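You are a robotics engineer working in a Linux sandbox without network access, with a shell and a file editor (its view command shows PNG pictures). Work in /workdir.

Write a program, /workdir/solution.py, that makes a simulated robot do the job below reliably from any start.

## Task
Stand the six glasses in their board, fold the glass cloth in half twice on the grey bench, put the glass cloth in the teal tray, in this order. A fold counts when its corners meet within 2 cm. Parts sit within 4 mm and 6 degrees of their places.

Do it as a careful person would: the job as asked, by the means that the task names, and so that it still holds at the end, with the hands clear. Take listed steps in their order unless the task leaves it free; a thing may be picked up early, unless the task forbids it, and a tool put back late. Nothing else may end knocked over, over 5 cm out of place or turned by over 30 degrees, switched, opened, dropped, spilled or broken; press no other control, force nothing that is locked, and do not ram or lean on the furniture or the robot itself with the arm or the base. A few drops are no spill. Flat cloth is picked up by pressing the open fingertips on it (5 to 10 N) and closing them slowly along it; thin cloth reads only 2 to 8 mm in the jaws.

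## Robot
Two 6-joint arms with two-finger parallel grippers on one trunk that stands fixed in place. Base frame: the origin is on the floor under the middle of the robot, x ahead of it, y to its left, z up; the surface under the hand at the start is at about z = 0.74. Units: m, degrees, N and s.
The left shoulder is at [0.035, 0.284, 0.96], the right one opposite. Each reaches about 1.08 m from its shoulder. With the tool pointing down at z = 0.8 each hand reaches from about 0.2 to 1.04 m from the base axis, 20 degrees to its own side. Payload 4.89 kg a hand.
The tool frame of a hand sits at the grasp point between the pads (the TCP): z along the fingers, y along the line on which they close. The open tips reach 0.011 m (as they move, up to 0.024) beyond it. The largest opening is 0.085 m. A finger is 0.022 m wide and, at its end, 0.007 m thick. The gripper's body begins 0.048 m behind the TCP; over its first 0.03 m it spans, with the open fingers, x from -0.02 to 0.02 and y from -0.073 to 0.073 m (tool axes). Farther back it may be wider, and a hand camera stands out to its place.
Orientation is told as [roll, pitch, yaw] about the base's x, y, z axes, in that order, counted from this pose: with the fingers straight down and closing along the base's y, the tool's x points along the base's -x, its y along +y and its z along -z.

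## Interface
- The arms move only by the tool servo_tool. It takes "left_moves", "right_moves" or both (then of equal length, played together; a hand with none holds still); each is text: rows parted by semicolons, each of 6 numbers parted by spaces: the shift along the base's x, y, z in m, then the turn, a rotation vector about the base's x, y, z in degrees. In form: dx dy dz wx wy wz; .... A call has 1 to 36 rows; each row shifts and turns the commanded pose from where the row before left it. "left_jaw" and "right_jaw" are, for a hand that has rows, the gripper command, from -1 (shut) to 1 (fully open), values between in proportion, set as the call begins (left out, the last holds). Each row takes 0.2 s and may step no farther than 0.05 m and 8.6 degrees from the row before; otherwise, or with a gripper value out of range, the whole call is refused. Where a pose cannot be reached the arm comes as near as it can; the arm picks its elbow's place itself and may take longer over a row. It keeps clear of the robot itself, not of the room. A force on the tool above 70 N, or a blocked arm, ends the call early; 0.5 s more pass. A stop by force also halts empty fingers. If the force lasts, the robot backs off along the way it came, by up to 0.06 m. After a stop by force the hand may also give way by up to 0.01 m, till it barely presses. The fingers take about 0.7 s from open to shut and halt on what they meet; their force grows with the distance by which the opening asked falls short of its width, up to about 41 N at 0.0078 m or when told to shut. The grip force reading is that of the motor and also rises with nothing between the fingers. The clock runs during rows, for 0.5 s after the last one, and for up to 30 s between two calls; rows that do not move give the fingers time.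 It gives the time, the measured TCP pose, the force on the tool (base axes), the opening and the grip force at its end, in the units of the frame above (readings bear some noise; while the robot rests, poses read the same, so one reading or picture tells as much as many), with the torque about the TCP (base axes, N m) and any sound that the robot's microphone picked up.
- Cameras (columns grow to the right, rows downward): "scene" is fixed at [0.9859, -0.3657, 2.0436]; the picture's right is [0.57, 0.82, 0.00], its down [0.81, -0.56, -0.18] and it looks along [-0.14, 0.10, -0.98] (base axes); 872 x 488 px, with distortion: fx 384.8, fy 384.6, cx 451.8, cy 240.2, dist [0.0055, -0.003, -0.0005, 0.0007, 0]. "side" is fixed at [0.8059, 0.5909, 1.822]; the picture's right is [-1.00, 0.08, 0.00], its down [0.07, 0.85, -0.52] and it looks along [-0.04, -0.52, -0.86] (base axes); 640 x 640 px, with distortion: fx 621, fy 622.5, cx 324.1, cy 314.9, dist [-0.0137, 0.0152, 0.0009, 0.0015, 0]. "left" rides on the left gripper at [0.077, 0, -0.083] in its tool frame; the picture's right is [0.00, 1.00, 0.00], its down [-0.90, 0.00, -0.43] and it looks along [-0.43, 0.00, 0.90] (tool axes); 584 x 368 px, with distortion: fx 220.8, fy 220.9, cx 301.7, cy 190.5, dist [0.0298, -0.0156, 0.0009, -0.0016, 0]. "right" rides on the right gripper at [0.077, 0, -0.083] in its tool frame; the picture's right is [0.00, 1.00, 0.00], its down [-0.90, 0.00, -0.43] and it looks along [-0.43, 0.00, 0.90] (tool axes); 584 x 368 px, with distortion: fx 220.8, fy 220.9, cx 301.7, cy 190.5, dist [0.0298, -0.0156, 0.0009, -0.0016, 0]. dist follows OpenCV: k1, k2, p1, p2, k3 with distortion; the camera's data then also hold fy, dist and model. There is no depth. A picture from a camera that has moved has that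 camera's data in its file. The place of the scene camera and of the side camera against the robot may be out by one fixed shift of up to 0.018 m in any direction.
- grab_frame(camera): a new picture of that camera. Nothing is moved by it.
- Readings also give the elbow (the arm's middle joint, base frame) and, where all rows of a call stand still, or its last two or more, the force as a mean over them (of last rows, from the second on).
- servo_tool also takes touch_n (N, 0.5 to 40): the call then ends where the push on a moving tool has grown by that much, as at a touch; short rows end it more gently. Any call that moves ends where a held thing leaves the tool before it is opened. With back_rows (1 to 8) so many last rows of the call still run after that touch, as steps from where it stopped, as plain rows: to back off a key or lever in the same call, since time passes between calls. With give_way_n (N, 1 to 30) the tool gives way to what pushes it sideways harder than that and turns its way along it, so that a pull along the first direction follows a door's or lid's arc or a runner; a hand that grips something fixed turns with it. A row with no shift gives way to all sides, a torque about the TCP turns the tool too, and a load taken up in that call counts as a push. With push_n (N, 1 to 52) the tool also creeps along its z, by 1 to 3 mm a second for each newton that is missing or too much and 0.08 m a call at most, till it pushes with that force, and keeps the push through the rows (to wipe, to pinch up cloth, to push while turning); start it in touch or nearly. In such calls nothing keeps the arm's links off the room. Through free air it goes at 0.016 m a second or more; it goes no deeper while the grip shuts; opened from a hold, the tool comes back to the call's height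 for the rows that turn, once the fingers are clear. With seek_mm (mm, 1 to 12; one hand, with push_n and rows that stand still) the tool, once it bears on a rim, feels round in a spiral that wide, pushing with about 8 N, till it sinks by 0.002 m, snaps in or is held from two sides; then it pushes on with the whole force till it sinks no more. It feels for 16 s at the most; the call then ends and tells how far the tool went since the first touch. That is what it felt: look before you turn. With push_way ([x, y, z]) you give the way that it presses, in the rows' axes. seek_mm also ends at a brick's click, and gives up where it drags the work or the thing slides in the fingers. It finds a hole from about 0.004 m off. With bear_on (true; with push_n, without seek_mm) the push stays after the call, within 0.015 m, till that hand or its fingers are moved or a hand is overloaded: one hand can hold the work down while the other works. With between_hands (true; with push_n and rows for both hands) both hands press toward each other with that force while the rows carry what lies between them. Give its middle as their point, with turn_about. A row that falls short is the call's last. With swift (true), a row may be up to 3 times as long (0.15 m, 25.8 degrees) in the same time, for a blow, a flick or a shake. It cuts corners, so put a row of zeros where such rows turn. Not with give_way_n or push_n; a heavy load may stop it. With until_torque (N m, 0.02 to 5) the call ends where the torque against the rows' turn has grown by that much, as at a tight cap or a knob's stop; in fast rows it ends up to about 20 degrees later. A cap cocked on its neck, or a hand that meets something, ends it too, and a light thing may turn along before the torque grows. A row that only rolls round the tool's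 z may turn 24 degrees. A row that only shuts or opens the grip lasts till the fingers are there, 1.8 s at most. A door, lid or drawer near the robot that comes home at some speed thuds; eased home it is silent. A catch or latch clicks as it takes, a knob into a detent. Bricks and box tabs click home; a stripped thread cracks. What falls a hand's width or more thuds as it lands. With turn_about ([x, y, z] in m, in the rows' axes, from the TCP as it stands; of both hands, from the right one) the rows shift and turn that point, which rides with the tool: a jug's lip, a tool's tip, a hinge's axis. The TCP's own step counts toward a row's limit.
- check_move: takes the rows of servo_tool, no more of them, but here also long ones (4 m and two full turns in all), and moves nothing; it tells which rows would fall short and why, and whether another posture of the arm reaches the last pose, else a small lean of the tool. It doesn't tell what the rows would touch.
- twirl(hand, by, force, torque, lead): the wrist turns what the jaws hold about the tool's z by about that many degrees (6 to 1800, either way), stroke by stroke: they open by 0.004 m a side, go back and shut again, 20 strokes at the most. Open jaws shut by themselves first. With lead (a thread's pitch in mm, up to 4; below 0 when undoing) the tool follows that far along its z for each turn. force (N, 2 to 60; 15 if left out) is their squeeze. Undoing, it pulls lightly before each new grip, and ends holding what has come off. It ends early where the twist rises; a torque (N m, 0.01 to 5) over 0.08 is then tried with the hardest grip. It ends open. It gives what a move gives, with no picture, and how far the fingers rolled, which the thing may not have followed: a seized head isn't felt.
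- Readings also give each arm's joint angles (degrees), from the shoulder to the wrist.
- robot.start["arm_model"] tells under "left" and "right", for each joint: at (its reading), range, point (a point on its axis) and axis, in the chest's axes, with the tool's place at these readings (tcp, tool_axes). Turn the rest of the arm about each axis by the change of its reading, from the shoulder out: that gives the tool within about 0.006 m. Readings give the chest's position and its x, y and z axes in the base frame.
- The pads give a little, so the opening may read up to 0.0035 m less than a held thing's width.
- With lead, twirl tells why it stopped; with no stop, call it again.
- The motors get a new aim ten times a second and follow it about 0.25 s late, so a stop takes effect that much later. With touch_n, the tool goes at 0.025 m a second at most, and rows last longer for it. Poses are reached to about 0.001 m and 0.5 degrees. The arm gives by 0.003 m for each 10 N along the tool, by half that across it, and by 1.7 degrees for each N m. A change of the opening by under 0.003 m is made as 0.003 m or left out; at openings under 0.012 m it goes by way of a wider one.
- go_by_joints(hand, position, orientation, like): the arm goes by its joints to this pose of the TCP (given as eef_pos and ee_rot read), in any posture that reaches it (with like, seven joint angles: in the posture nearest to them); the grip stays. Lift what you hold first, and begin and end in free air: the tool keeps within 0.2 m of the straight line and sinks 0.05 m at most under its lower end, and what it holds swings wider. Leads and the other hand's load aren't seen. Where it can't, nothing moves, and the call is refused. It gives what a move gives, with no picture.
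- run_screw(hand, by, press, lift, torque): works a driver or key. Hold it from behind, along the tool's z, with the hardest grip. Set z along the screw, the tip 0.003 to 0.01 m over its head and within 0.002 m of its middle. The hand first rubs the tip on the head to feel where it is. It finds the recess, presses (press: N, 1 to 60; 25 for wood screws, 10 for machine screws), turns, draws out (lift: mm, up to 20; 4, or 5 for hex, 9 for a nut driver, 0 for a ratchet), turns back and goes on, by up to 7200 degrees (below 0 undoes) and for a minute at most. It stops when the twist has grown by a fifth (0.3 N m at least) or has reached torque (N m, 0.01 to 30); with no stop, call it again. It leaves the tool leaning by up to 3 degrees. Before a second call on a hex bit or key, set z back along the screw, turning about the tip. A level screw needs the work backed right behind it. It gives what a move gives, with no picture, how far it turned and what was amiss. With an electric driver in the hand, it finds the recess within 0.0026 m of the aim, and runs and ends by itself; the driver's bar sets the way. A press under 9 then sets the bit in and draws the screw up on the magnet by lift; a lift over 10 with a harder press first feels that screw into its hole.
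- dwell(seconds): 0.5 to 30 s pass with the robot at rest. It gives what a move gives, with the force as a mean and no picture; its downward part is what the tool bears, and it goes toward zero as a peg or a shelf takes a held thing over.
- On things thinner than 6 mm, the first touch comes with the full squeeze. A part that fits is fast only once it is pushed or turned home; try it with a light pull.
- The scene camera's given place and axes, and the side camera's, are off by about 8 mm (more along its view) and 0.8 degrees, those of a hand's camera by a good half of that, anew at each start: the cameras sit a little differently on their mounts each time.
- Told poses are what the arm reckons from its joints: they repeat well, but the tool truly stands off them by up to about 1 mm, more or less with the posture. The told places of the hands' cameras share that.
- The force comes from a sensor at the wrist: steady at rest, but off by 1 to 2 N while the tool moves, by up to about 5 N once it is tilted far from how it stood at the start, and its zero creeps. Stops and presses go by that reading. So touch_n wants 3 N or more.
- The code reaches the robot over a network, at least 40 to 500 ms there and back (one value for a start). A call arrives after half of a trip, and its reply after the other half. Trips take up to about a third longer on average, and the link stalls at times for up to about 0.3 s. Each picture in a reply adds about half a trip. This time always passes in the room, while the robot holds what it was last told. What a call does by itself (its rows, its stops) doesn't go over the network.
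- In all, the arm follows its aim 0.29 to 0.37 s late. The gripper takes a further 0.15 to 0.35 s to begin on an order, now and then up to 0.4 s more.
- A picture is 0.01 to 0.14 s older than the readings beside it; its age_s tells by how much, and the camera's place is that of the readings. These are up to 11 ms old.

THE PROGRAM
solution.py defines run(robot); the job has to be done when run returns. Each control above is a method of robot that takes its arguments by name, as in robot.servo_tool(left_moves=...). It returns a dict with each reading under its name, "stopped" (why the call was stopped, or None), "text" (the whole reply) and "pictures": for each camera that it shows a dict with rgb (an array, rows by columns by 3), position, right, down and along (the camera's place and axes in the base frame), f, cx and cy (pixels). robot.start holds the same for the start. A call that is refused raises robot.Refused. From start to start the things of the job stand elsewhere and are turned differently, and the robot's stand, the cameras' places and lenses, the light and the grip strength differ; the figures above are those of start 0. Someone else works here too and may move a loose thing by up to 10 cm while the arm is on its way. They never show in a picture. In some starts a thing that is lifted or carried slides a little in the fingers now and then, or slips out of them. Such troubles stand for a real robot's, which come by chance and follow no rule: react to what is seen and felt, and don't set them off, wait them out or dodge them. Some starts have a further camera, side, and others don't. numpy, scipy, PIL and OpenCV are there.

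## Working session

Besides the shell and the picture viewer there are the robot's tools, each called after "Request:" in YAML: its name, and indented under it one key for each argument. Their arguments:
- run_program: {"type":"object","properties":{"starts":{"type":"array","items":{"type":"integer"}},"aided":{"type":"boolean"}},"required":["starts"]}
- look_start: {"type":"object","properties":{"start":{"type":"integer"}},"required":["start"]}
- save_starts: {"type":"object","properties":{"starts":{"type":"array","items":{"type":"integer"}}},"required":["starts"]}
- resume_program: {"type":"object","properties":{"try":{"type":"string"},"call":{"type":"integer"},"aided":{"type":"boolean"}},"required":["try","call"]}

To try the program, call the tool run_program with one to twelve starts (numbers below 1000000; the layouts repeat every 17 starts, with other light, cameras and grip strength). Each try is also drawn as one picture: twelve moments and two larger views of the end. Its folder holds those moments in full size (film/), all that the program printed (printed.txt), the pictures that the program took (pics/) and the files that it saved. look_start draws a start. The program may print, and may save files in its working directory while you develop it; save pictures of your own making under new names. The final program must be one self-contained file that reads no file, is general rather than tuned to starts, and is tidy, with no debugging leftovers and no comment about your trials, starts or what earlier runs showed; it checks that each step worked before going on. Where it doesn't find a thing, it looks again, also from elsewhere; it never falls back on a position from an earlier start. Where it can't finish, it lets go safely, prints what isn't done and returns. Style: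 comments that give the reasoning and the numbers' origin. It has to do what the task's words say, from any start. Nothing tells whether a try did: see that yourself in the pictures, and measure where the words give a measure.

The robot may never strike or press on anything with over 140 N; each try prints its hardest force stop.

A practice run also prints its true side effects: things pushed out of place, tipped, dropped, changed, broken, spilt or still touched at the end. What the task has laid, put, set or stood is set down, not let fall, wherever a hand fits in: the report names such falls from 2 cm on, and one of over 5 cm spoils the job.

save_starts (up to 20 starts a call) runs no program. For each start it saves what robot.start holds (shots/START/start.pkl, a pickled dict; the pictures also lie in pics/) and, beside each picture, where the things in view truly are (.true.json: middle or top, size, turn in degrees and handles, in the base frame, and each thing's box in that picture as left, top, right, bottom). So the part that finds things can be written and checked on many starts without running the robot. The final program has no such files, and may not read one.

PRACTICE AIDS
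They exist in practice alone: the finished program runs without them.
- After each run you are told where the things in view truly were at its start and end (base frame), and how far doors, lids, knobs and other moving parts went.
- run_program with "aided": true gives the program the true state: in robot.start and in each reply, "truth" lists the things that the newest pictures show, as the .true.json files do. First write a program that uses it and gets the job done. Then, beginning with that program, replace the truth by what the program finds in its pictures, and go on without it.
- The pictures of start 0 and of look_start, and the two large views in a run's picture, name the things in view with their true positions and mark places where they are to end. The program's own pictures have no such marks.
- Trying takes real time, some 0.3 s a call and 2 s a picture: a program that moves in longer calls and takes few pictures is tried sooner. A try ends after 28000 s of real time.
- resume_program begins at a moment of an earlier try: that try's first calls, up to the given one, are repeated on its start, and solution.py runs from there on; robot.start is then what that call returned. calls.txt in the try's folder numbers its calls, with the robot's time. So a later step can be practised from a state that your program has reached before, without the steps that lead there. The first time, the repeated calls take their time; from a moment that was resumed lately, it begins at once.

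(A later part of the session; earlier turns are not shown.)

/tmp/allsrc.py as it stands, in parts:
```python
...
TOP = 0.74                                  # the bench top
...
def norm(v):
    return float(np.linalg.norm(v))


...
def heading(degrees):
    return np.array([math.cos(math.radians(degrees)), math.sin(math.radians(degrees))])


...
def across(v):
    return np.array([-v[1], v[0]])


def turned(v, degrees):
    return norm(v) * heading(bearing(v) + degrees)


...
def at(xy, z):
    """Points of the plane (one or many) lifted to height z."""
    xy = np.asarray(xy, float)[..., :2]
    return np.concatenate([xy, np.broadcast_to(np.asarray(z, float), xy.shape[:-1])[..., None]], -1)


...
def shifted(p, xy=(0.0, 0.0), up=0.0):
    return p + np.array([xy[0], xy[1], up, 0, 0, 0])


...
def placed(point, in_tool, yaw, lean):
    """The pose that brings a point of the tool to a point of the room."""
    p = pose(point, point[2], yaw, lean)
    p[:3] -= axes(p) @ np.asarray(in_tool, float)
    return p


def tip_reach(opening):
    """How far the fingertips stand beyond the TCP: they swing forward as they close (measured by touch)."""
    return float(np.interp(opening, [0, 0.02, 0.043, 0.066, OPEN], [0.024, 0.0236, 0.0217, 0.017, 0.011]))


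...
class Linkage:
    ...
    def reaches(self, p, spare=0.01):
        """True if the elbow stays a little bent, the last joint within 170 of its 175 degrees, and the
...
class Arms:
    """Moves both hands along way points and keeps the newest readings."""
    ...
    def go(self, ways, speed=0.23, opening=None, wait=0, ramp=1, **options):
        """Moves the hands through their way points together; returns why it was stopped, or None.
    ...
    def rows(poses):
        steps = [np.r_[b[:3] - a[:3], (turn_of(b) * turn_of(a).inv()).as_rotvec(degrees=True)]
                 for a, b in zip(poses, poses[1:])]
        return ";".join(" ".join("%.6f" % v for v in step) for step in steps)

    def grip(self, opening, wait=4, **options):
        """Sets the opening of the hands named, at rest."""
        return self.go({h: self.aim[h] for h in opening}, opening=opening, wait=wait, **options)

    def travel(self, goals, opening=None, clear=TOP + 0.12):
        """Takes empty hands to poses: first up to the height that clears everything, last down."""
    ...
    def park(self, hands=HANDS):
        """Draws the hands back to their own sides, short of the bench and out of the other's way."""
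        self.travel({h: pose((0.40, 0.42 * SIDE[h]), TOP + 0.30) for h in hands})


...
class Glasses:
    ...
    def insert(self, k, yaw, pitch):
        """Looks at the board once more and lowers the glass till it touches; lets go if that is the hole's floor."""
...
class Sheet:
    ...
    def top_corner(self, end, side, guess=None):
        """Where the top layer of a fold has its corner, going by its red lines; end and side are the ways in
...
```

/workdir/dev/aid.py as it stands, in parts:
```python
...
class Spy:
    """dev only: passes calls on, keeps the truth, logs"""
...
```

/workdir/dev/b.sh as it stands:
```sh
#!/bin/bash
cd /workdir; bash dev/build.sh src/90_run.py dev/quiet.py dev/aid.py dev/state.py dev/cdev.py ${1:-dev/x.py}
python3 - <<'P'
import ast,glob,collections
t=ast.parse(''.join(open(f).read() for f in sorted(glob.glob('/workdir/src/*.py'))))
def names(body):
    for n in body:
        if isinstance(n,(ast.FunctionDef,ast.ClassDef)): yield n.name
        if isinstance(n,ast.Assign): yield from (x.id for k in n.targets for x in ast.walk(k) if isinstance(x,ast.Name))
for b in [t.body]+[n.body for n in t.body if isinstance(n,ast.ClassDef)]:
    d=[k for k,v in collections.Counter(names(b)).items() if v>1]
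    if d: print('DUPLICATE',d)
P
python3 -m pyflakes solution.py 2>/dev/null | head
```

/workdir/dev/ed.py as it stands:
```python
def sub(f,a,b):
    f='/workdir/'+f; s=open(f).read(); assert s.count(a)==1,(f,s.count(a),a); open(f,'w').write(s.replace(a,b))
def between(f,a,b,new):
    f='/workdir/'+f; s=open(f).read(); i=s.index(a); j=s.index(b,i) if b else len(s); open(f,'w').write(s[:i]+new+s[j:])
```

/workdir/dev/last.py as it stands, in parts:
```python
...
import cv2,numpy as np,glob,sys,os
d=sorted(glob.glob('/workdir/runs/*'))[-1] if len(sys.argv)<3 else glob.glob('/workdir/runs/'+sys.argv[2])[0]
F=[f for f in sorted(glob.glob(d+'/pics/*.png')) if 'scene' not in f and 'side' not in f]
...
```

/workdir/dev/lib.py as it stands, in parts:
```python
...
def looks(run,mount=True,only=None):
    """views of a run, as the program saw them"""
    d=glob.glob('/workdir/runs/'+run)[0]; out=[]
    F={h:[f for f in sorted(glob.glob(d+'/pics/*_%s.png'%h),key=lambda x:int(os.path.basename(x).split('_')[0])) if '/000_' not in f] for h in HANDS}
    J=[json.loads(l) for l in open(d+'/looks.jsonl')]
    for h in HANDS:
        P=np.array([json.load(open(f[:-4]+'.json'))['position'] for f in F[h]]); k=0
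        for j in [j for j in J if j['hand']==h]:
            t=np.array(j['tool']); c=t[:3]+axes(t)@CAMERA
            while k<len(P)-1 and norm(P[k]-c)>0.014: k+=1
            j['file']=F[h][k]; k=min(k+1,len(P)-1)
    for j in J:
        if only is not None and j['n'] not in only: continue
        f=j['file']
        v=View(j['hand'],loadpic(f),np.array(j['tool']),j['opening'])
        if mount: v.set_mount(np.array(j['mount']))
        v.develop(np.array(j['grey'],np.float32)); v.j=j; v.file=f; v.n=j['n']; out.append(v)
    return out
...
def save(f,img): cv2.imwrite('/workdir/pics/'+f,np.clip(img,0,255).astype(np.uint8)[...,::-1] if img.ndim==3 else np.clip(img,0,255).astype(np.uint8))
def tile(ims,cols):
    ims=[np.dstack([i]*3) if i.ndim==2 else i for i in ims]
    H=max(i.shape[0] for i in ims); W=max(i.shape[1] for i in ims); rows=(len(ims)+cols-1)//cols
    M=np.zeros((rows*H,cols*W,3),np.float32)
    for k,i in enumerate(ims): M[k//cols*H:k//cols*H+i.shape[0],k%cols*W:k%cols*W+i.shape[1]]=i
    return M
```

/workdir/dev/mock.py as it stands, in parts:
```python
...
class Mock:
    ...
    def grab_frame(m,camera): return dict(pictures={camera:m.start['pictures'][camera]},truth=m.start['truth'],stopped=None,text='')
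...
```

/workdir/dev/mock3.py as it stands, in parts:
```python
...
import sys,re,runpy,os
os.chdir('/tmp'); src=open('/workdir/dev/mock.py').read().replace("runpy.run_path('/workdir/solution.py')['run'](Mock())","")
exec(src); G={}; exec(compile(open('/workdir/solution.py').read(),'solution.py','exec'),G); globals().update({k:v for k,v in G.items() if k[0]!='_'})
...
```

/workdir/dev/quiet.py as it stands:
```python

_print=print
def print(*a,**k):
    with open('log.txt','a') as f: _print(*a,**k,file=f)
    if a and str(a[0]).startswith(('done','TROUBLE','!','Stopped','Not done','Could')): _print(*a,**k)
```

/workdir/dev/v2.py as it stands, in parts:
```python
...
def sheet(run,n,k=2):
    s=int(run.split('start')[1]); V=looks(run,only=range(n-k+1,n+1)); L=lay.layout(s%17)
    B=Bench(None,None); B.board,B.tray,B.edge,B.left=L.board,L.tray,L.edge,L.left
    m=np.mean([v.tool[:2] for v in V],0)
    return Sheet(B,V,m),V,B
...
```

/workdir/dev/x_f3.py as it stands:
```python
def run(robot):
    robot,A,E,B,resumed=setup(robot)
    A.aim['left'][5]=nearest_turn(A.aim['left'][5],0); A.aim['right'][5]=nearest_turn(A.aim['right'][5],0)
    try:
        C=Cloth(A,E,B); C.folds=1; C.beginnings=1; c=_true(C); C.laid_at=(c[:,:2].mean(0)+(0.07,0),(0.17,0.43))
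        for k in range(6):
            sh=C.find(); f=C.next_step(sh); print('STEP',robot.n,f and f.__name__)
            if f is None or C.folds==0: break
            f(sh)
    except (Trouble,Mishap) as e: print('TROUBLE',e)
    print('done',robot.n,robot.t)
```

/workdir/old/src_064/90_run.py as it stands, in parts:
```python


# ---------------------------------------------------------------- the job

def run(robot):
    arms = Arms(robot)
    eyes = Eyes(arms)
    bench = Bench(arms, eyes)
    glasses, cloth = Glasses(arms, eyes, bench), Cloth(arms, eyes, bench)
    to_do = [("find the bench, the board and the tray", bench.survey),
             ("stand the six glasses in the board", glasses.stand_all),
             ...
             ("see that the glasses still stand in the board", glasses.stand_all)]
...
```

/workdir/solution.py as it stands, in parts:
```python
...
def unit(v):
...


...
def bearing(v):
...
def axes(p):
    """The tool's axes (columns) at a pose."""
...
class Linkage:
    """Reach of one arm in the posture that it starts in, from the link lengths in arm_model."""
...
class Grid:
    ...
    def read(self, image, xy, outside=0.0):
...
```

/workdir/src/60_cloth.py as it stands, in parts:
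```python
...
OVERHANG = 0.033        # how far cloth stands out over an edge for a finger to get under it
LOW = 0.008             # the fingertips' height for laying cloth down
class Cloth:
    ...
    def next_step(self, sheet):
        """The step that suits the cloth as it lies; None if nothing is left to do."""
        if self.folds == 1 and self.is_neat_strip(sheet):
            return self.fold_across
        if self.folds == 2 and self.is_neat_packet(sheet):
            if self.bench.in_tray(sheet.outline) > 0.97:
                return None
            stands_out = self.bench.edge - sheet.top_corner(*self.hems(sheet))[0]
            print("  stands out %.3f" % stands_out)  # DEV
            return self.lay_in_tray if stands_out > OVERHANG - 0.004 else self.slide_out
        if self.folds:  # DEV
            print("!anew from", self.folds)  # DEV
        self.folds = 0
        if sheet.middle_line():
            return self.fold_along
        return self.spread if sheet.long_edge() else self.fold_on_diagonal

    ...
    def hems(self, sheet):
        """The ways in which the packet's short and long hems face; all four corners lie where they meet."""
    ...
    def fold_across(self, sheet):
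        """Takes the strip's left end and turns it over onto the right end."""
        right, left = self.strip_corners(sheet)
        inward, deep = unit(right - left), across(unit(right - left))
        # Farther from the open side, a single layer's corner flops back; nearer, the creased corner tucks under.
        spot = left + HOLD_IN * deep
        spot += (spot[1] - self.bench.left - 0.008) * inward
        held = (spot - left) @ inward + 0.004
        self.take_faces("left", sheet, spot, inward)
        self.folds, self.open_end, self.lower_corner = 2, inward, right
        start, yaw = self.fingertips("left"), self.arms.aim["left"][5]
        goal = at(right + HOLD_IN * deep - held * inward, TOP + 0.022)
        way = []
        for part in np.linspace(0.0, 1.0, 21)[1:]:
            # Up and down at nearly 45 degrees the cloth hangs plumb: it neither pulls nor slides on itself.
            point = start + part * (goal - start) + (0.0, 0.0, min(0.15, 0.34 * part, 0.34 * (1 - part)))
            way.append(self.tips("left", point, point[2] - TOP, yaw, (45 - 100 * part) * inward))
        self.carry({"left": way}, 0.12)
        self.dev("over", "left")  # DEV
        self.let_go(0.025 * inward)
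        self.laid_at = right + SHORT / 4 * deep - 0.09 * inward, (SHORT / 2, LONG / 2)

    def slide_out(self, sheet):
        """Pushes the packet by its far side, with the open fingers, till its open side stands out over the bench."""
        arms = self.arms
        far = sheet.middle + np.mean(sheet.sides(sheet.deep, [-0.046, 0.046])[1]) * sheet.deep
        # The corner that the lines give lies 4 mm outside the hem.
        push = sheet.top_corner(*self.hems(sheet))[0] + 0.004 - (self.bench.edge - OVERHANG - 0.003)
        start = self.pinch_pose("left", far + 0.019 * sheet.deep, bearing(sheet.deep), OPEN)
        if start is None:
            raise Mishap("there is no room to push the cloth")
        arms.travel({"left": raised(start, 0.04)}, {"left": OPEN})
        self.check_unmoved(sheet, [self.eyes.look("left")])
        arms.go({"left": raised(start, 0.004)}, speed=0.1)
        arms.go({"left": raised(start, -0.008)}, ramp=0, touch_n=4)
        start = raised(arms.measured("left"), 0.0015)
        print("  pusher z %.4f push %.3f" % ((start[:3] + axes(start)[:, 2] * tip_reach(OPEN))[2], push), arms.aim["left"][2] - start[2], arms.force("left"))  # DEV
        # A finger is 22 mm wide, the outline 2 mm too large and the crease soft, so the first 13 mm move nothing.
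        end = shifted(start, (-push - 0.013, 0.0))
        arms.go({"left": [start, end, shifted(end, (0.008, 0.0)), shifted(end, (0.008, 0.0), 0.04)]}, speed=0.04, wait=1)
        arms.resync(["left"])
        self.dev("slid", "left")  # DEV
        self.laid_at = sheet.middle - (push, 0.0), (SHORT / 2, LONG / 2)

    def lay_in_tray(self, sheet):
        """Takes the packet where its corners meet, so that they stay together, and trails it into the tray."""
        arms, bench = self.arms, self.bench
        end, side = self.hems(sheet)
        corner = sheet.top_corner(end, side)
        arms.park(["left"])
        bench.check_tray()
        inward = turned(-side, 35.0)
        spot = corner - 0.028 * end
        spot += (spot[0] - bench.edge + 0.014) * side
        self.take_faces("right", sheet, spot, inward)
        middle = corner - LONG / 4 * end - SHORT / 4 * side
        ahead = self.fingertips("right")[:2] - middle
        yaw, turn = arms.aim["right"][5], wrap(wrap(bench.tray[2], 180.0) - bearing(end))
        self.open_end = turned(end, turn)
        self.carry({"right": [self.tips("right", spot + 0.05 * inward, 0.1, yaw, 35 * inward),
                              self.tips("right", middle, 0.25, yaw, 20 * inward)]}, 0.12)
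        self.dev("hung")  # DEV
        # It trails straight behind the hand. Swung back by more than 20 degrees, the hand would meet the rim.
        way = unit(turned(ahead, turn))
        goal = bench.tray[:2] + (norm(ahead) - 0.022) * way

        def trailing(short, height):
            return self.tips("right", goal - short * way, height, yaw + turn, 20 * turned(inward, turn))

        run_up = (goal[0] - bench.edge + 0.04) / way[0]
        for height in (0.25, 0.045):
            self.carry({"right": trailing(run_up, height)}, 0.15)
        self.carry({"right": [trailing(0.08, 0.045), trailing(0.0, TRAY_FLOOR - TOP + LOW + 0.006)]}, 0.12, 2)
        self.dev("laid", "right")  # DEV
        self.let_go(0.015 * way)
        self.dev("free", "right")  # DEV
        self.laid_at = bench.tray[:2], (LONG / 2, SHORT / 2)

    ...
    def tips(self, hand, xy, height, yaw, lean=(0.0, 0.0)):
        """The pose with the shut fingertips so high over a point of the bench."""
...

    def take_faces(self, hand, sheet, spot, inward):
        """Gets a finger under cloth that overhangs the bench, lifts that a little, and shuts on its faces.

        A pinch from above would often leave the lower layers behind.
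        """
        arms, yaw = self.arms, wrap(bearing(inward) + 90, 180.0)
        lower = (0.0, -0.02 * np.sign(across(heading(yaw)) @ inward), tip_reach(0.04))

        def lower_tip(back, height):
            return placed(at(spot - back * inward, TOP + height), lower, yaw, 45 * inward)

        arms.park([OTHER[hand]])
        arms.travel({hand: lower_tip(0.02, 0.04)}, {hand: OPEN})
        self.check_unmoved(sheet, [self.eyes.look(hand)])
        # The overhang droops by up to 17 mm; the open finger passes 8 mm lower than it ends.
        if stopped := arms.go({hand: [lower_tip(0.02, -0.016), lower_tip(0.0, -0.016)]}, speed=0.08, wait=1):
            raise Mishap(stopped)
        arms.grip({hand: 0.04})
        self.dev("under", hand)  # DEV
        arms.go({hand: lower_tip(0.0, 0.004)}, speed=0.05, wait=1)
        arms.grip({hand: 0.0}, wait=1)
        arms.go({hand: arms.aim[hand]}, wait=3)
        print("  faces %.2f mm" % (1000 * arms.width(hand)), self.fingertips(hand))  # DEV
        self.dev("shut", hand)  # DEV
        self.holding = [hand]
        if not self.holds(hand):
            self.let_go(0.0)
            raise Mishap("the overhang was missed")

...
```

View /workdir/pics/a.png

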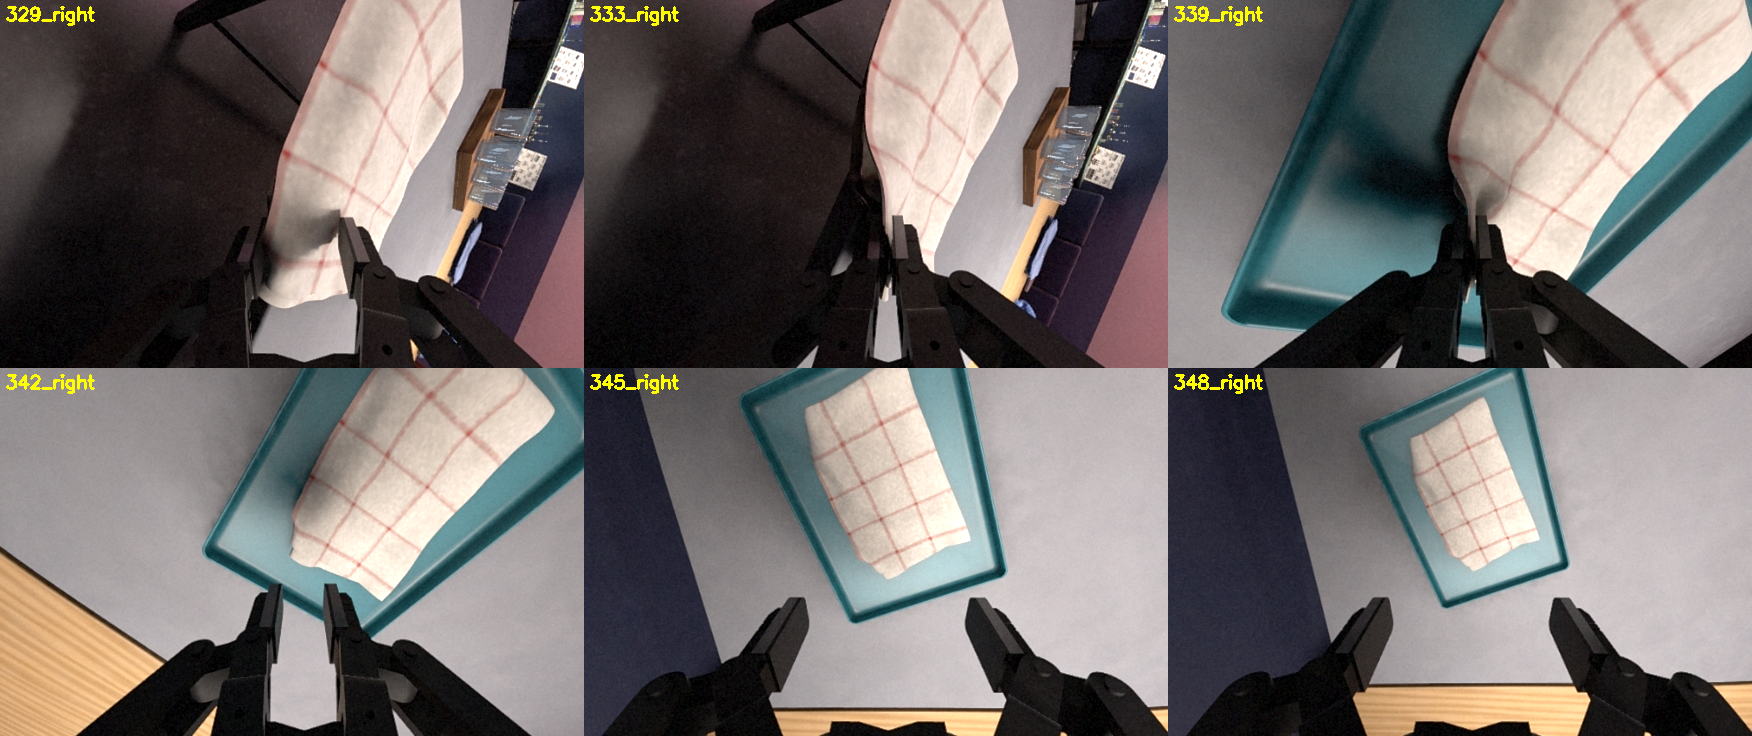

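```bash
cd /workdir && python3 - <<'P'
import sys; sys.path.insert(0,'dev')
from ed import *
f='src/60_cloth.py'
sub(f,'''            return self.lay_in_tray if stands_out > OVERHANG - 0.004 else self.slide_out''','''            return self.lay_in_tray if stands_out > OVERHANG - 0.005 else self.slide_out''')
sub(f,'''        push = sheet.top_corner(*self.hems(sheet))[0] + 0.004 - (self.bench.edge - OVERHANG - 0.003)
''','''        push = sheet.top_corner(*self.hems(sheet))[0] - (self.bench.edge - OVERHANG + 0.002)
''')
sub(f,'''        # The corner that the lines give lies 4 mm outside the hem.
''','')
sub(f,'''        # A finger is 22 mm wide, the outline 2 mm too large and the crease soft, so the first 13 mm move nothing.
        end = shifted(start, (-push - 0.013, 0.0))
        arms.go({"left": [start, end, shifted(end, (0.008, 0.0)), shifted(end, (0.008, 0.0), 0.04)]}, speed=0.04, wait=1)
''','''        # A finger is 22 mm wide, the outline 2 mm too large and the crease soft, so the first 11 mm move nothing.
        end = shifted(start, (-push - 0.011, 0.0))
        arms.go({"left": [start, end]}, speed=0.04, wait=1)
        arms.go({"left": [shifted(end, (0.012, 0.0)), shifted(end, (0.012, 0.0), 0.04)]}, speed=0.06, wait=1)
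''')
sub(f,'''        inward = turned(-side, 35.0)
        spot = corner - 0.028 * end
        spot += (spot[0] - bench.edge + 0.014) * side
        self.take_faces("right", sheet, spot, inward)''','''        inward = turned(-side, 30.0)
        spot = corner - 0.016 * end
        spot += (spot[0] - bench.edge + 0.012) * side
        self.take_faces("right", sheet, spot, inward, 0.05)''')
sub(f,'''        self.take_faces("left", sheet, spot, inward)''','''        self.take_faces("left", sheet, spot, inward, 0.04)''')
sub(f,'''    def take_faces(self, hand, sheet, spot, inward):''','''    def take_faces(self, hand, sheet, spot, inward, opening):''')
sub(f,'''        lower = (0.0, -0.02 * np.sign(across(heading(yaw)) @ inward), tip_reach(0.04))
''','''        lower = (0.0, -opening / 2 * np.sign(across(heading(yaw)) @ inward), tip_reach(opening))
        depth = opening * math.sqrt(0.5) - 0.012        # the upper finger stays clear of the cloth
''')
sub(f,'''[lower_tip(0.02, -0.016), lower_tip(0.0, -0.016)]''','''[lower_tip(0.02, -depth), lower_tip(0.0, -depth)]''')
sub(f,'''        arms.grip({hand: 0.04})
        self.dev("under", hand)  # DEV
        arms.go({hand: lower_tip(0.0, 0.004)}, speed=0.05, wait=1)
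''','''        arms.grip({hand: opening})
        self.dev("under", hand)  # DEV
        arms.go({hand: lower_tip(0.0, 0.004)}, speed=0.05, wait=1)
        self.dev("risen", hand)  # DEV
''')
sub(f,'''        def trailing(short, height):
            return self.tips("right", goal - short * way, height, yaw + turn, 20 * turned(inward, turn))
''','''        def trailing(short, height):
            return self.tips("right", goal - short * way, height, yaw + turn, 30 * turned(inward, turn))
''')
sub(f,'''(norm(ahead) - 0.022) * way''','''(norm(ahead) - 0.015) * way''')
sub(f,'''TRAY_FLOOR - TOP + LOW + 0.006)''','''TRAY_FLOOR - TOP + 0.018)''')
P
cat > dev/six.py <<'P'
"""six.py [n [hand]]: the last n hand pictures of the newest run, whole"""
import sys,glob; sys.path.insert(0,'/workdir/dev')
import cv2,numpy as np
from lib import *
d=sorted(glob.glob('/workdir/runs/*'))[-1] if len(sys.argv)<4 else glob.glob('/workdir/runs/'+sys.argv[3])[0]
n=int(sys.argv[1]) if len(sys.argv)>1 else 6; h=sys.argv[2] if len(sys.argv)>2 else 'right'
ims=[]
for f in sorted(glob.glob(d+'/pics/*%s.png'%h))[-n:]:
    im=cv2.imread(f)[...,::-1].astype(float)[:,100:500]
    im=np.ascontiguousarray(np.clip(255*(im/np.percentile(im,99))**0.8,0,255).astype(np.uint8)); cv2.putText(im,f.split('/')[-1][:-4],(5,20),0,0.6,(255,255,0),2); ims.append(im)
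save('a.png',tile(ims,3))
P
bash dev/b.sh dev/x_f3.py
```

```text
(no output)
```

Request:
resume_program:
  try: "064_start88"
  call: 242
  aided: true

```text
start 88: the program ran to its end; ended at 593 s after 61 calls; force stops 0; side effects: none; picture: runs/068_start88/film.png
truly, at the start (base frame, m): tasting board middle [0.916, 0.388, 0.75], turned 165.0 degrees; tasting glass middle [0.629, 0.261, 0.77], turned -47.0 degrees; tasting glass middle [0.908, 0.244, 0.77], turned 74.0 degrees; tasting glass middle [0.832, 0.11, 0.77], turned -156.0 degrees; tasting glass middle [0.706, 0.118, 0.77], turned -37.0 degrees; tasting glass middle [0.707, 0.328, 0.77], turned 107.0 degrees; tasting glass middle [0.69, 0.443, 0.77], turned 165.0 degrees; glass cloth middle [0.832, -0.083, 0.76], its own corners [[0.799, 0.018, 0.756], [0.896, -0.015, 0.742], [0.862, -0.078, 0.783], [0.759, -0.196, 0.742]], 27% lying open; grey bench top [0.88, -0.05, 0.74], turned -90.0 degrees; linen tray top [0.854, -0.368, 0.744], turned -69.0 degrees; teal tray middle [0.854, -0.368, 0.752], turned -69.0 degrees
truly, at the end (base frame, m): tasting board middle [0.916, 0.388, 0.75], turned 165.0 degrees; tasting glass middle [0.863, 0.436, 0.776], turned -47.0 degrees; tasting glass middle [0.986, 0.404, 0.776], turned 74.0 degrees; tasting glass middle [0.909, 0.358, 0.776], turned -156.0 degrees; tasting glass middle [0.847, 0.373, 0.776], turned -37.0 degrees; tasting glass middle [0.97, 0.341, 0.776], turned 107.0 degrees; tasting glass middle [0.924, 0.419, 0.776], turned 165.0 degrees; glass cloth middle [0.848, -0.369, 0.75], its own corners [[0.969, -0.377, 0.745], [0.963, -0.388, 0.759], [0.97, -0.387, 0.763], [0.961, -0.395, 0.761]], 25% lying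 open; grey bench top [0.88, -0.05, 0.74], turned -90.0 degrees; linen tray top [0.854, -0.368, 0.744], turned -69.0 degrees; teal tray middle [0.854, -0.368, 0.752], turned -69.0 degrees
done 61 592.4
```

```bash
cd /workdir && d=$(ls -d runs/* | tail -1); cat $d/log.txt | cut -c1-200 | grep -v "oversize\|stray" | tail -28; python3 dev/six.py 6
```

```text
[13 t=505 real=42] under gaps [-1  4  3]@[0.547 0.136] [0 1 2]@[0.549 0.569] open 0.5 top 0.753 
[15 t=507 real=52] risen gaps [-1  4  3]@[0.547 0.136] [1 2 2]@[0.552 0.571] open 0.5 top 0.766 
  faces 2.40 mm [0.6005 0.5324 0.7567]
[18 t=511 real=68] shut gaps [-1  4  3]@[0.547 0.136] [-2  4  9]@[0.556 0.563] open 0.49 top 0.78 
[20 t=517 real=110] over x[-1 -2  1  3] y[-10  -5  -2  15] z[-20 -17  14  24] 3D 51 2D 25 at [0.548 0.145 0.761] open 0.26 top 0.785 
[25 t=526 real=134] found x[ 1 -1  1 -1] y[-4  0 -3  6] z[-5  0  1  6] 3D 15 2D 10 at [0.546 0.14  0.746] open 0.26 top 0.756 
  packet [0.548  0.1406] beyond [0.002 0.001] off [0.0055 0.0001]
  stands out -0.008
STEP 25 slide_out
  pusher z 0.7415 push 0.039 -0.0015899999999999803 [0.4 0.7 0.3]
[32 t=537 real=161] slid x[10 -4 -2 -5] y[-4  1 -3  6] z[-7 -1  3  6] 3D 22 2D 18 at [0.511 0.139 0.729] open 0.25 top 0.756 
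[35 t=540 real=165] found x[10 -4 -2 -5] y[-4  1 -3  6] z[-7 -1  3  6] 3D 22 2D 18 at [0.511 0.139 0.729] open 0.25 top 0.756 
  packet [0.5043 0.1418] beyond [0. 0.] off None
  stands out 0.036
STEP 35 lay_in_tray
  tray [0.0002 0.0001 0.0294] 0.9879518072289156
  moved? gone 0.0 come 21.7 cm2
[44 t=558 real=191] under x[ 13  -1  -1 -12] y[-6  3 -2  5] z[-10  -2   1  10] 3D 34 2D 27 at [0.516 0.141 0.733] open 0.25 top 0.756 
[46 t=560 real=201] risen x[12 -3 -3 -6] y[-7  3 -1  6] z[-14  -4   7  10] 3D 33 2D 22 at [0.519 0.144 0.766] open 0.25 top 0.776 
  faces 8.80 mm [0.5456 0.1679 0.759 ]
[49 t=564 real=217] shut x[15  0 -7 -9] y[-8  8 -4  4] z[-12  -3   8   9] 3D 34 2D 26 at [0.528 0.154 0.776] open 0.24 top 0.785 
[51 t=569 real=249] hung x[10 -2 -3 -5] y[-11   7  -2   6] z[-14  -6   9  11] 3D 34 2D 23 at [0.57  0.242 1.016] open 0.1 top 1.027 
[55 t=584 real=317] laid x[ 9 -5  2 -5] y[16 -3 -4 -9] z[-12  -7   9   8] 3D 35 2D 29 at [ 0.934 -0.378  0.789] open 0.24 top 0.798 
[58 t=588 real=330] free x[ 3 -3  4 -5] y[10 -1  0 -8] z[-12   2   6   4] 3D 25 2D 20 at [ 0.966 -0.387  0.757] open 0.25 top 0.766 
[61 t=592 real=335] found x[ 3 -3  4 -5] y[10 -1  0 -8] z[-12   2   6   4] 3D 25 2D 20 at [ 0.966 -0.387  0.757] open 0.25 top 0.766 
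  packet [ 0.9683 -0.3931] beyond [0.004 0.   ] off None
STEP 61 None
done 61 592.4
```

View /workdir/pics/a.png

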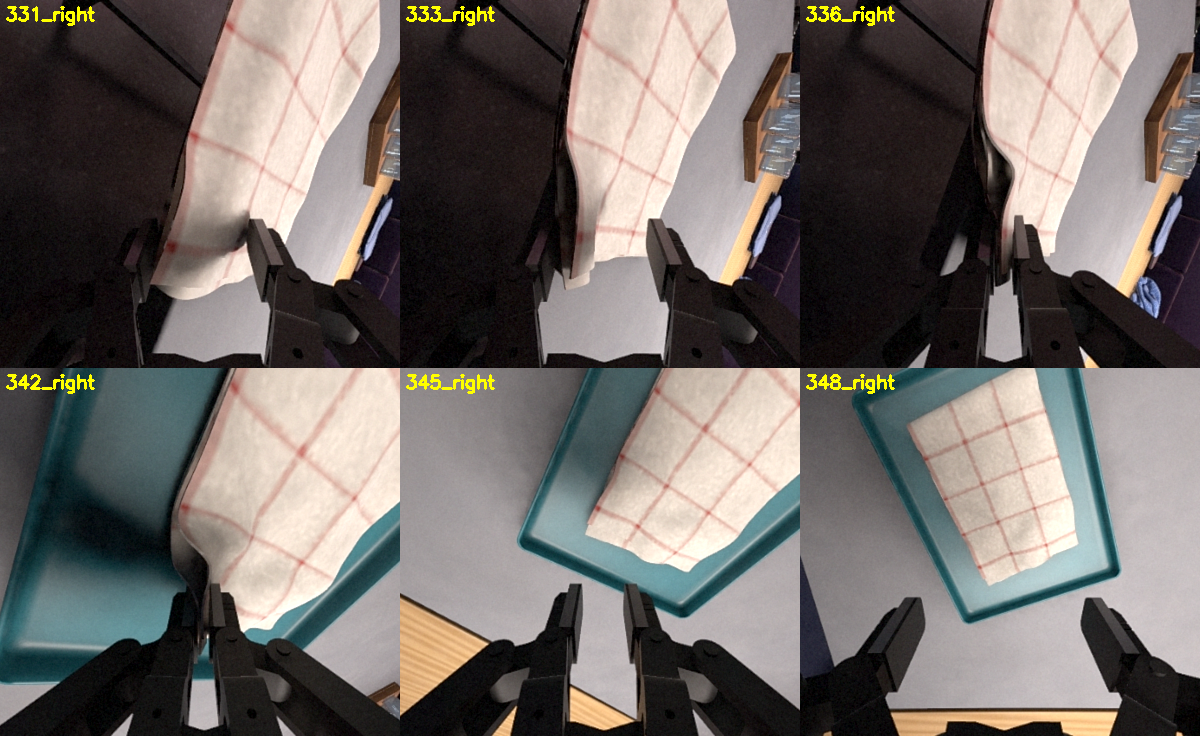

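```bash
cd /workdir && cat dev/x_chk3.py; cat dev/mock3.py | head -70
```

```text
def run(robot):
    robot=Spy(robot); A=Arms(robot); A.park()
    for y in (0.07,0.17,0.27):
        inward=heading(35); yaw=-55
        P=[placed(at(np.array([0.426,y])-b*inward,TOP+h),(0,-0.02,tip_reach(0.04)),yaw,45*inward) for b,h in((0.02,0.12),(0.02,-0.016),(0,-0.016))]
        A.travel({'right':P[0]})
        o=robot.check_move(right_moves=A.rows(P)); print('!',y,o['text'][:200].replace('\n',' '),A.reading['right_joint angles'])
    robot.grab_frame(camera='scene')
"""dev: the second fold and the tray on the kinematic stand-in"""
import sys,re,runpy,os
os.chdir('/tmp'); src=open('/workdir/dev/mock.py').read().replace("runpy.run_path('/workdir/solution.py')['run'](Mock())","")
exec(src); G={}; exec(compile(open('/workdir/solution.py').read(),'solution.py','exec'),G); globals().update({k:v for k,v in G.items() if k[0]!='_'})
G['print']=lambda *a,**k:None; print=__builtins__.print
sys.path.insert(0,'/workdir/dev'); import lay
Bench.cloth_map=lambda self,views,grid,z:(grid.fill(shape[0])*1.0,np.ones(grid.shape,bool))
Bench.find_rectangle=lambda s,*a:s.tray; G["BOUND"]=1e9
Cloth.bear_down=lambda *a:None; Arms.width=lambda self,h:max(0.005,self.reading[h+'_grip_width']); Cloth.dev=Cloth.dev_before=Cloth.dev_after=Cloth.dev_close=lambda *a,**k:None
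Bench.cloth_map=lambda self,views,grid,z,overhang=True:(grid.fill(shape[0])*1.0*(overhang|self.top(0.002,grid)),np.ones(grid.shape,bool))
Sheet.top_corner=lambda s,end,side,guess=None:shape[0][np.argmax(shape[0]@(end+side))].copy(); Sheet.is_smooth=lambda *a:True
for s in range(17):
    r=Spy(Mock()); A=Arms(r); E=Eyes(A); B=Bench(A,E); L=lay.layout(s); B.board,B.tray,B.edge,B.left=L.board,L.tray,L.edge,L.left
    C=Cloth(A,E,B); m=np.array([B.edge+0.18,max(0.0,rectangle(B.tray,TRAY)[:,1].max()+0.24)]); shape=[rectangle((*m,90),(LONG,SHORT))]
    ends=[]; lane=C.lane; C.lane=lambda *a,**k:(ends.append(lane(*a,**k)),ends[-1])[1]
    def step():
        sh=C.find(); f=C.next_step(sh); print(f and f.__name__,end=' '); f and f(sh)
    try:
        C.fold_along(C.find()); e,f=ends[-1]; b=bearing(f)+90; m=(e['left']+e['right'])/2+(0.02-SHORT/4)*f
        shape[0]=rectangle((*m,b),(LONG,SHORT/2+0.004)); print(s,'edge %.2f'%B.edge,m.round(3),end=' ')
        step(); m=m-LONG/4*heading(b)
        shape[0]=rectangle((*m,b),(LONG/2,SHORT/2+0.004)); step(); print(A.aim['left'][3:].round(),end=' ')
        shape[0]=rectangle((B.edge-0.04+SHORT/4,m[1],b),(LONG/2,SHORT/2+0.004)); step(); print(A.aim['right'].round(2),end=' ')
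        shape[0]=rectangle(B.tray,(LONG/2,SHORT/2+0.004)); step(); print()
    except Mishap as e: print('MISHAP',e)
```

```bash
cd /workdir && python3 - <<'P'
import sys; sys.path.insert(0,'dev')
from ed import *
f='src/60_cloth.py'
sub(f,'''stands_out > OVERHANG - 0.005 else''','''stands_out > OVERHANG - 0.008 else''')
sub(f,'''(self.bench.edge - OVERHANG + 0.002)''','''(self.bench.edge - OVERHANG + 0.004)''')
sub(f,'''so the first 11 mm move nothing.
        end = shifted(start, (-push - 0.011, 0.0))''','''so the first 8 mm move nothing.
        end = shifted(start, (-push - 0.008, 0.0))''')
sub(f,'''        inward = turned(-side, 30.0)
        spot = corner - 0.016 * end
        spot += (spot[0] - bench.edge + 0.012) * side
        self.take_faces("right", sheet, spot, inward, 0.05)''','''        inward = turned(-side, 55.0)
        spot = corner - 0.017 * end
        spot += (spot[0] - bench.edge + 0.013) * side
        self.take_faces("right", sheet, spot, inward, 0.05, 58.0)''')
sub(f,'''spot, inward, 0.04)''','''spot, inward, 0.04, 45.0)''')
sub(f,'''spot, inward, opening):''','''spot, inward, opening, lean):''')
sub(f,'''opening * math.sqrt(0.5) - 0.012 ''','''opening * math.sin(math.radians(lean)) - 0.012 ''')
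sub(f,'''lower, yaw, 45 * inward)''','''lower, yaw, lean * inward)''')
sub(f,'''lower_tip(0.02, 0.04)}''','''lower_tip(0.026, 0.04)}''')
sub(f,'''[lower_tip(0.02, -depth),''','''[lower_tip(0.026, -depth),''')
sub(f,'''spot + 0.05 * inward, 0.1, yaw, 35 * inward)''','''spot + 0.05 * inward, 0.1, yaw, 40 * inward)''')
sub(f,'''middle, 0.25, yaw, 20 * inward)''','''middle, 0.25, yaw, 30 * inward)''')
P
cat > dev/x_chk3.py <<'P'
def run(robot):
    robot=Spy(robot); A=Arms(robot); A.park()
    for x,y in ((0.427,0.0),(0.427,0.12),(0.427,0.25),(0.577,0.25)):
        inward=heading(55); yaw=-35
        P=[placed(at(np.array([x,y])-b*inward,TOP+h),(0,-0.025,tip_reach(0.05)),yaw,58*inward) for b,h in ((0.026,0.12),(0.026,-0.03),(0,-0.03))]
        A.travel({'right':P[0]})
        o=robot.check_move(right_moves=A.rows(P)); print('!',x,y,A.linkage['right'].reaches(P[1]),o['text'][:120].replace('\n',' '),A.reading['right_joint angles'])
    robot.grab_frame(camera='scene')
P
bash dev/b.sh; python3 dev/mock3.py 0 2>&1 | cut -c1-170; bash dev/b.sh dev/x_chk3.py
```

```text
0 edge 0.49 [0.579 0.257] fold_across slide_out [-0.  0.  0.] lay_in_tray [ 0.82 -0.48  0.88  0.    0.   52.  ] None 
1 edge 0.44 [0.529 0.257] fold_across slide_out [-0. -0. -0.] lay_in_tray [ 0.84 -0.52  0.88 -0.    0.   56.54] None 
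2 edge 0.44 [0.529 0.457] fold_across slide_out [ 0.  0. -0.] lay_in_tray [ 0.79 -0.4   0.88 -0.    0.   32.02] None 
3 edge 0.54 [0.629 0.357] fold_across slide_out [-0.  0.  0.] lay_in_tray [ 0.95 -0.38  0.88  1.43  5.73 76.  ] None 
4 edge 0.54 [0.629 0.357] fold_across slide_out [-0.  0.  0.] lay_in_tray [ 0.91 -0.46  0.88  0.91  2.96 72.96] None 
5 edge 0.49 [0.579 0.307] fold_across slide_out [-0. -0. -0.] lay_in_tray [ 0.91 -0.5   0.88  3.32  4.36 52.76] None 
6 edge 0.44 [0.529 0.307] fold_across slide_out [-0. -0. -0.] lay_in_tray [ 0.73 -0.48  0.88  0.   -0.   41.05] None 
7 edge 0.44 [0.529 0.407] fold_across slide_out [-0.  0. -0.] lay_in_tray [ 0.84 -0.47  0.88  0.    0.   44.  ] None 
8 edge 0.59 [0.679 0.357] fold_across slide_out [0. 0. 0.] lay_in_tray [ 0.91 -0.4   0.88  2.97  4.09 54.  ] None 
9 edge 0.49 [0.579 0.257] fold_across slide_out [ 0.  0. -0.] lay_in_tray [ 0.9  -0.52  0.88  0.24  1.11 77.65] None 
10 edge 0.44 [0.529 0.257] fold_across slide_out [0. 0. 0.] lay_in_tray [ 0.75 -0.58  0.88 -0.   -0.   64.  ] None 
11 edge 0.54 [0.629 0.407] fold_across slide_out [-0.  0.  0.] lay_in_tray [ 0.84 -0.46  0.88  0.    0.   46.  ] None 
12 edge 0.44 [0.529 0.257] fold_across slide_out [-0.  0. -0.] lay_in_tray [ 0.85 -0.53  0.88 -0.    0.   76.  ] None 
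13 edge 0.44 [0.529 0.407] fold_across slide_out [ 8.  0. -0.] lay_in_tray [ 0.86 -0.47  0.88  0.   -0.   43.  ] None 
14 edge 0.49 [0.579 0.357] fold_across slide_out [-0. -0. -0.] lay_in_tray [ 0.89 -0.53  0.88  2.6   3.33 52.  ] None 
15 edge 0.59 [0.679 0.457] fold_across slide_out [-0. -0.  0.] lay_in_tray [ 0.92 -0.34  0.88  4.07  4.52 48.  ] None 
16 edge 0.54 [0.629 0.257] fold_across slide_out [ 0. -0. -0.] lay_in_tray [ 0.82 -0.53  0.88  0.   -0.   55.  ] None 
```

Request:
run_program:
  starts: [1]
  aided: true

```text
start 1: the program ran to its end; ended at 11 s after 10 calls; force stops 0; side effects: none; picture: runs/069_start1/film.png
truly, at the start (base frame, m): tasting board middle [0.835, 0.023, 0.75], turned -95.0 degrees; tasting glass middle [0.5, 0.268, 0.77], turned -143.0 degrees; tasting glass middle [0.587, 0.037, 0.77], turned 98.0 degrees; tasting glass middle [0.764, 0.248, 0.77], turned 125.0 degrees; tasting glass middle [0.544, 0.368, 0.77], turned 25.0 degrees; tasting glass middle [0.661, 0.151, 0.77], turned 177.0 degrees; tasting glass middle [0.784, 0.344, 0.77], turned 136.0 degrees; glass cloth middle [0.636, -0.231, 0.761], its own corners [[0.627, -0.133, 0.755], [0.708, -0.168, 0.742], [0.681, -0.213, 0.808], [0.557, -0.34, 0.741]], 24% lying open; grey bench top [0.78, -0.15, 0.74], turned -90.0 degrees; linen tray top [0.743, -0.47, 0.744], turned -89.0 degrees; teal tray middle [0.743, -0.47, 0.752], turned -89.0 degrees
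truly, at the end (base frame, m): tasting board middle [0.835, 0.023, 0.75], turned -95.0 degrees; tasting glass middle [0.5, 0.268, 0.77], turned -143.0 degrees; tasting glass middle [0.587, 0.037, 0.77], turned 98.0 degrees; tasting glass middle [0.764, 0.248, 0.77], turned 125.0 degrees; tasting glass middle [0.544, 0.368, 0.77], turned 25.0 degrees; tasting glass middle [0.661, 0.151, 0.77], turned 177.0 degrees; tasting glass middle [0.784, 0.344, 0.77], turned 136.0 degrees; glass cloth middle [0.636, -0.231, 0.761], its own corners [[0.627, -0.133, 0.755], [0.708, -0.168, 0.742], [0.681, -0.213, 0.808], [0.557, -0.34, 0.741]], 24% lying open; grey bench top [0.78, -0.15, 0.74], turned -90.0 degrees; linen tray top [0.743, -0.47, 0.744], turned -89.0 degrees
! 0.427 0.0 False every row is in reach [19.9, 29.3, 0.0, 146.9, 229.0, 60.6, 69.9]
! 0.427 0.12 False every row is in reach [37.5, 33.7, 0.0, 130.8, 221.4, 75.2, 80.4]
! 0.427 0.25 False every row is in reach [49.5, 40.7, 0.0, 111.4, 210.1, 85.3, 86.9]
! 0.577 0.25 False every row is in reach [38.7, 46.6, 0.0, 96.8, 200.1, 76.5, 81.3]
```

```bash
cd /workdir && bash dev/b.sh dev/x_f3.py && cat > /tmp/w.py <<'P'
import pickle,glob,numpy as np,math
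G={}; exec(open('/workdir/solution.py').read(),G); globals().update({k:v for k,v in G.items() if k[0]!='_'})
st=pickle.load(open(sorted(glob.glob('/workdir/shots/*/start.pkl'))[0],'rb'))
L=Linkage('right',st); print(L.tool,L.knuckle,L.offset,L.base)
for edge in (0.44,0.59):
 for y in (0.05,0.25):
  for a,lean in ((55,58),(55,50),(45,55),(30,45)):
    inward=heading(a); p=placed(at(np.array([edge-0.013,y]),TOP-0.03),(0,-0.025,tip_reach(0.05)),a-90,lean*inward)
    z=axes(p)[:,2]; wrist=p[:3]-L.tool*z; out=(wrist-L.base)[:2]
    turn=bearing(out)+L.side*math.degrees(math.asin(min(1,L.offset/norm(out)))); n=at(across(heading(turn)),0.0)
    j2=wrist-L.knuckle*unit(np.cross(z,n)); j=j2+L.side*L.offset*n
    o=np.array([edge,0,TOP])
    print(edge,y,a,lean,'wrist',(wrist-o).round(3),'j2',(j2-o).round(3),'j1',(j-o).round(3))
P
python3 /tmp/w.py
```

```text
(no output)
```

```bash
cd /workdir && bash dev/b.sh dev/x_f3.py; ls /tmp/w.py; cat > /tmp/w.py <<'P'
import pickle,glob,numpy as np,math
G={}; exec(open('/workdir/solution.py').read(),G); globals().update({k:v for k,v in G.items() if k[0]!='_' and k not in('print','G')})
st=pickle.load(open(sorted(glob.glob('/workdir/shots/*/start.pkl'))[0],'rb'))
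L=Linkage('right',st); print(L.tool,L.knuckle,L.offset,L.base)
for edge in (0.44,0.59):
 for y in (0.05,0.25):
  for a,lean in ((55,58),(55,50),(30,45)):
    inward=heading(a); p=placed(at(np.array([edge-0.013,y]),TOP-0.03),(0,-0.025,tip_reach(0.05)),a-90,lean*inward)
    z=axes(p)[:,2]; wrist=p[:3]-L.tool*z; out=(wrist-L.base)[:2]
    turn=bearing(out)+L.side*math.degrees(math.asin(min(1,L.offset/norm(out)))); n=at(across(heading(turn)),0.0)
    j2=wrist-L.knuckle*unit(np.cross(z,n)); j=j2+L.side*L.offset*n
    o=np.array([edge,0,TOP])
    print(edge,y,a,lean,'wrist',(wrist-o).round(3),'j2',(j2-o).round(3),'j1',(j-o).round(3))
P
python3 /tmp/w.py
```

```text
/tmp/w.py
0.24198801 0.10005365068921723 0.13399203 [ 0.0601 -0.4198  0.96  ]
0.44 0.05 55 58 wrist [-0.133 -0.121  0.13 ] j2 [-0.182 -0.15   0.048] j1 [-0.115 -0.266  0.048]
0.44 0.05 55 50 wrist [-0.119 -0.101  0.158] j2 [-0.176 -0.137  0.084] j1 [-0.106 -0.251  0.084]
0.44 0.05 30 45 wrist [-0.158 -0.034  0.173] j2 [-0.211 -0.082  0.103] j1 [-0.12  -0.181  0.103]
0.44 0.25 55 58 wrist [-0.133  0.079  0.13 ] j2 [-0.167  0.038  0.045] j1 [-0.065 -0.049  0.045]
0.44 0.25 55 50 wrist [-0.119  0.099  0.158] j2 [-0.161  0.049  0.081] j1 [-0.058 -0.037  0.081]
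0.44 0.25 30 45 wrist [-0.158  0.166  0.173] j2 [-0.199  0.104  0.107] j1 [-0.087  0.03   0.107]
0.59 0.05 55 58 wrist [-0.133 -0.121  0.13 ] j2 [-0.189 -0.143  0.05 ] j1 [-0.14  -0.268  0.05 ]
0.59 0.05 55 50 wrist [-0.119 -0.101  0.158] j2 [-0.184 -0.129  0.087] j1 [-0.132 -0.252  0.087]
0.59 0.05 30 45 wrist [-0.158 -0.034  0.173] j2 [-0.219 -0.071  0.102] j1 [-0.148 -0.185  0.102]
0.59 0.25 55 58 wrist [-0.133  0.079  0.13 ] j2 [-0.175  0.044  0.046] j1 [-0.09  -0.059  0.046]
0.59 0.25 55 50 wrist [-0.119  0.099  0.158] j2 [-0.169  0.056  0.082] j1 [-0.083 -0.046  0.082]
0.59 0.25 30 45 wrist [-0.158  0.166  0.173] j2 [-0.208  0.114  0.104] j1 [-0.111  0.021  0.104]
```

```bash
cd /workdir && sed -i 's/inward, 0.05, 58.0)/inward, 0.05, 52.0)/' src/60_cloth.py && bash dev/b.sh dev/x_f3.py
```

```text
(no output)
```

Request:
resume_program:
  try: "064_start88"
  call: 242
  aided: true

```text
start 88: the program ran to its end; ended at 567 s after 50 calls; force stops 1, the hardest at 77 N; side effects: glass cloth is still touched; picture: runs/070_start88/film.png
truly, at the start (base frame, m): tasting board middle [0.916, 0.388, 0.75], turned 165.0 degrees; tasting glass middle [0.629, 0.261, 0.77], turned -47.0 degrees; tasting glass middle [0.908, 0.244, 0.77], turned 74.0 degrees; tasting glass middle [0.832, 0.11, 0.77], turned -156.0 degrees; tasting glass middle [0.706, 0.118, 0.77], turned -37.0 degrees; tasting glass middle [0.707, 0.328, 0.77], turned 107.0 degrees; tasting glass middle [0.69, 0.443, 0.77], turned 165.0 degrees; glass cloth middle [0.832, -0.083, 0.76], its own corners [[0.799, 0.018, 0.756], [0.896, -0.015, 0.742], [0.862, -0.078, 0.783], [0.759, -0.196, 0.742]], 27% lying open; grey bench top [0.88, -0.05, 0.74], turned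 -90.0 degrees; linen tray top [0.854, -0.368, 0.744], turned -69.0 degrees; teal tray middle [0.854, -0.368, 0.752], turned -69.0 degrees
truly, at the end (base frame, m): tasting board middle [0.916, 0.388, 0.75], turned 165.0 degrees; tasting glass middle [0.863, 0.436, 0.776], turned -47.0 degrees; tasting glass middle [0.986, 0.404, 0.776], turned 74.0 degrees; tasting glass middle [0.909, 0.358, 0.776], turned -156.0 degrees; tasting glass middle [0.847, 0.373, 0.776], turned -37.0 degrees; tasting glass middle [0.97, 0.341, 0.776], turned 107.0 degrees; tasting glass middle [0.924, 0.419, 0.776], turned 165.0 degrees; glass cloth middle [0.584, 0.249, 0.754], its own corners [[0.549, 0.173, 0.822], [0.546, 0.175, 0.824], [0.547, 0.171, 0.827], [0.541, 0.18, 0.825]], 23% lying open; grey bench top [0.88, -0.05, 0.74], turned -90.0 degrees; linen tray top [0.854, -0.368, 0.744], turned -69.0 degrees
TROUBLE stopped in row 6 (right hand): the held thing left the tool; the commanded pose is now the measured one
done 50 566.9
```

```bash
cd /workdir && d=$(ls -d runs/* | tail -1); cat $d/log.txt | cut -c1-200 | grep -v "oversize\|stray" | tail -22; python3 dev/six.py 6
```

```text
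[18 t=511 real=44] shut gaps [-1  4  3]@[0.547 0.136] [-2  4  8]@[0.554 0.562] open 0.49 top 0.78 
[20 t=517 real=73] over x[ 0 -1  1  1] y[-6 -1 -1  8] z[-16 -13  13  15] 3D 34 2D 14 at [0.547 0.141 0.757] open 0.26 top 0.777 
[25 t=526 real=90] found x[ 1 -1  0 -2] y[-4  0 -4  7] z[-5 -1  1  5] 3D 15 2D 11 at [0.546 0.14  0.746] open 0.26 top 0.756 
  packet [0.545  0.1422] beyond [0.004 0.   ] off [0.0025 0.0017]
  stands out -0.005
STEP 25 slide_out
  pusher z 0.7415 push 0.034 -0.0015899999999999803 [0.5 0.5 0.3]
[32 t=537 real=108] slid x[ 8 -2 -1 -3] y[-3  1 -4  7] z[-10   1   3   7] 3D 23 2D 15 at [0.512 0.146 0.738] open 0.26 top 0.756 
[35 t=540 real=111] found x[ 8 -2 -1 -3] y[-3  1 -4  7] z[-10   1   3   7] 3D 23 2D 15 at [0.512 0.146 0.738] open 0.26 top 0.756 
  packet [0.5135 0.146 ] beyond [0.002 0.   ] off None
  stands out 0.026
STEP 35 lay_in_tray
  tray [-0.     0.    -0.013] 0.9939024390243902
  moved? gone 0.0 come 34.6 cm2
[44 t=558 real=131] under x[ 8 -2 -1 -3] y[-3  1 -4  7] z[-10   1   3   7] 3D 23 2D 15 at [0.512 0.146 0.738] open 0.26 top 0.756 
   [45 t=560.7] STOP stopped in row 6 (right hand): the force on the tool passed its limit at 77 N (the reading
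[46 t=561 real=136] risen x[ 8 -2 -1 -3] y[-3  1 -4  7] z[-10   1   3   7] 3D 23 2D 15 at [0.512 0.146 0.738] open 0.26 top 0.756 
  faces 25.70 mm [0.5394 0.1813 0.7332]
[49 t=565 real=148] shut x[10 -2 -3 -5] y[ 3 -1 -5  3] z[-8  1  5  2] 3D 20 2D 15 at [0.51  0.147 0.745] open 0.26 top 0.756 
   [50 t=566.9] STOP stopped in row 6 (right hand): the held thing left the tool; the commanded pose is now the
TROUBLE stopped in row 6 (right hand): the held thing left the tool; the commanded pose is now the measured one
done 50 566.9
```

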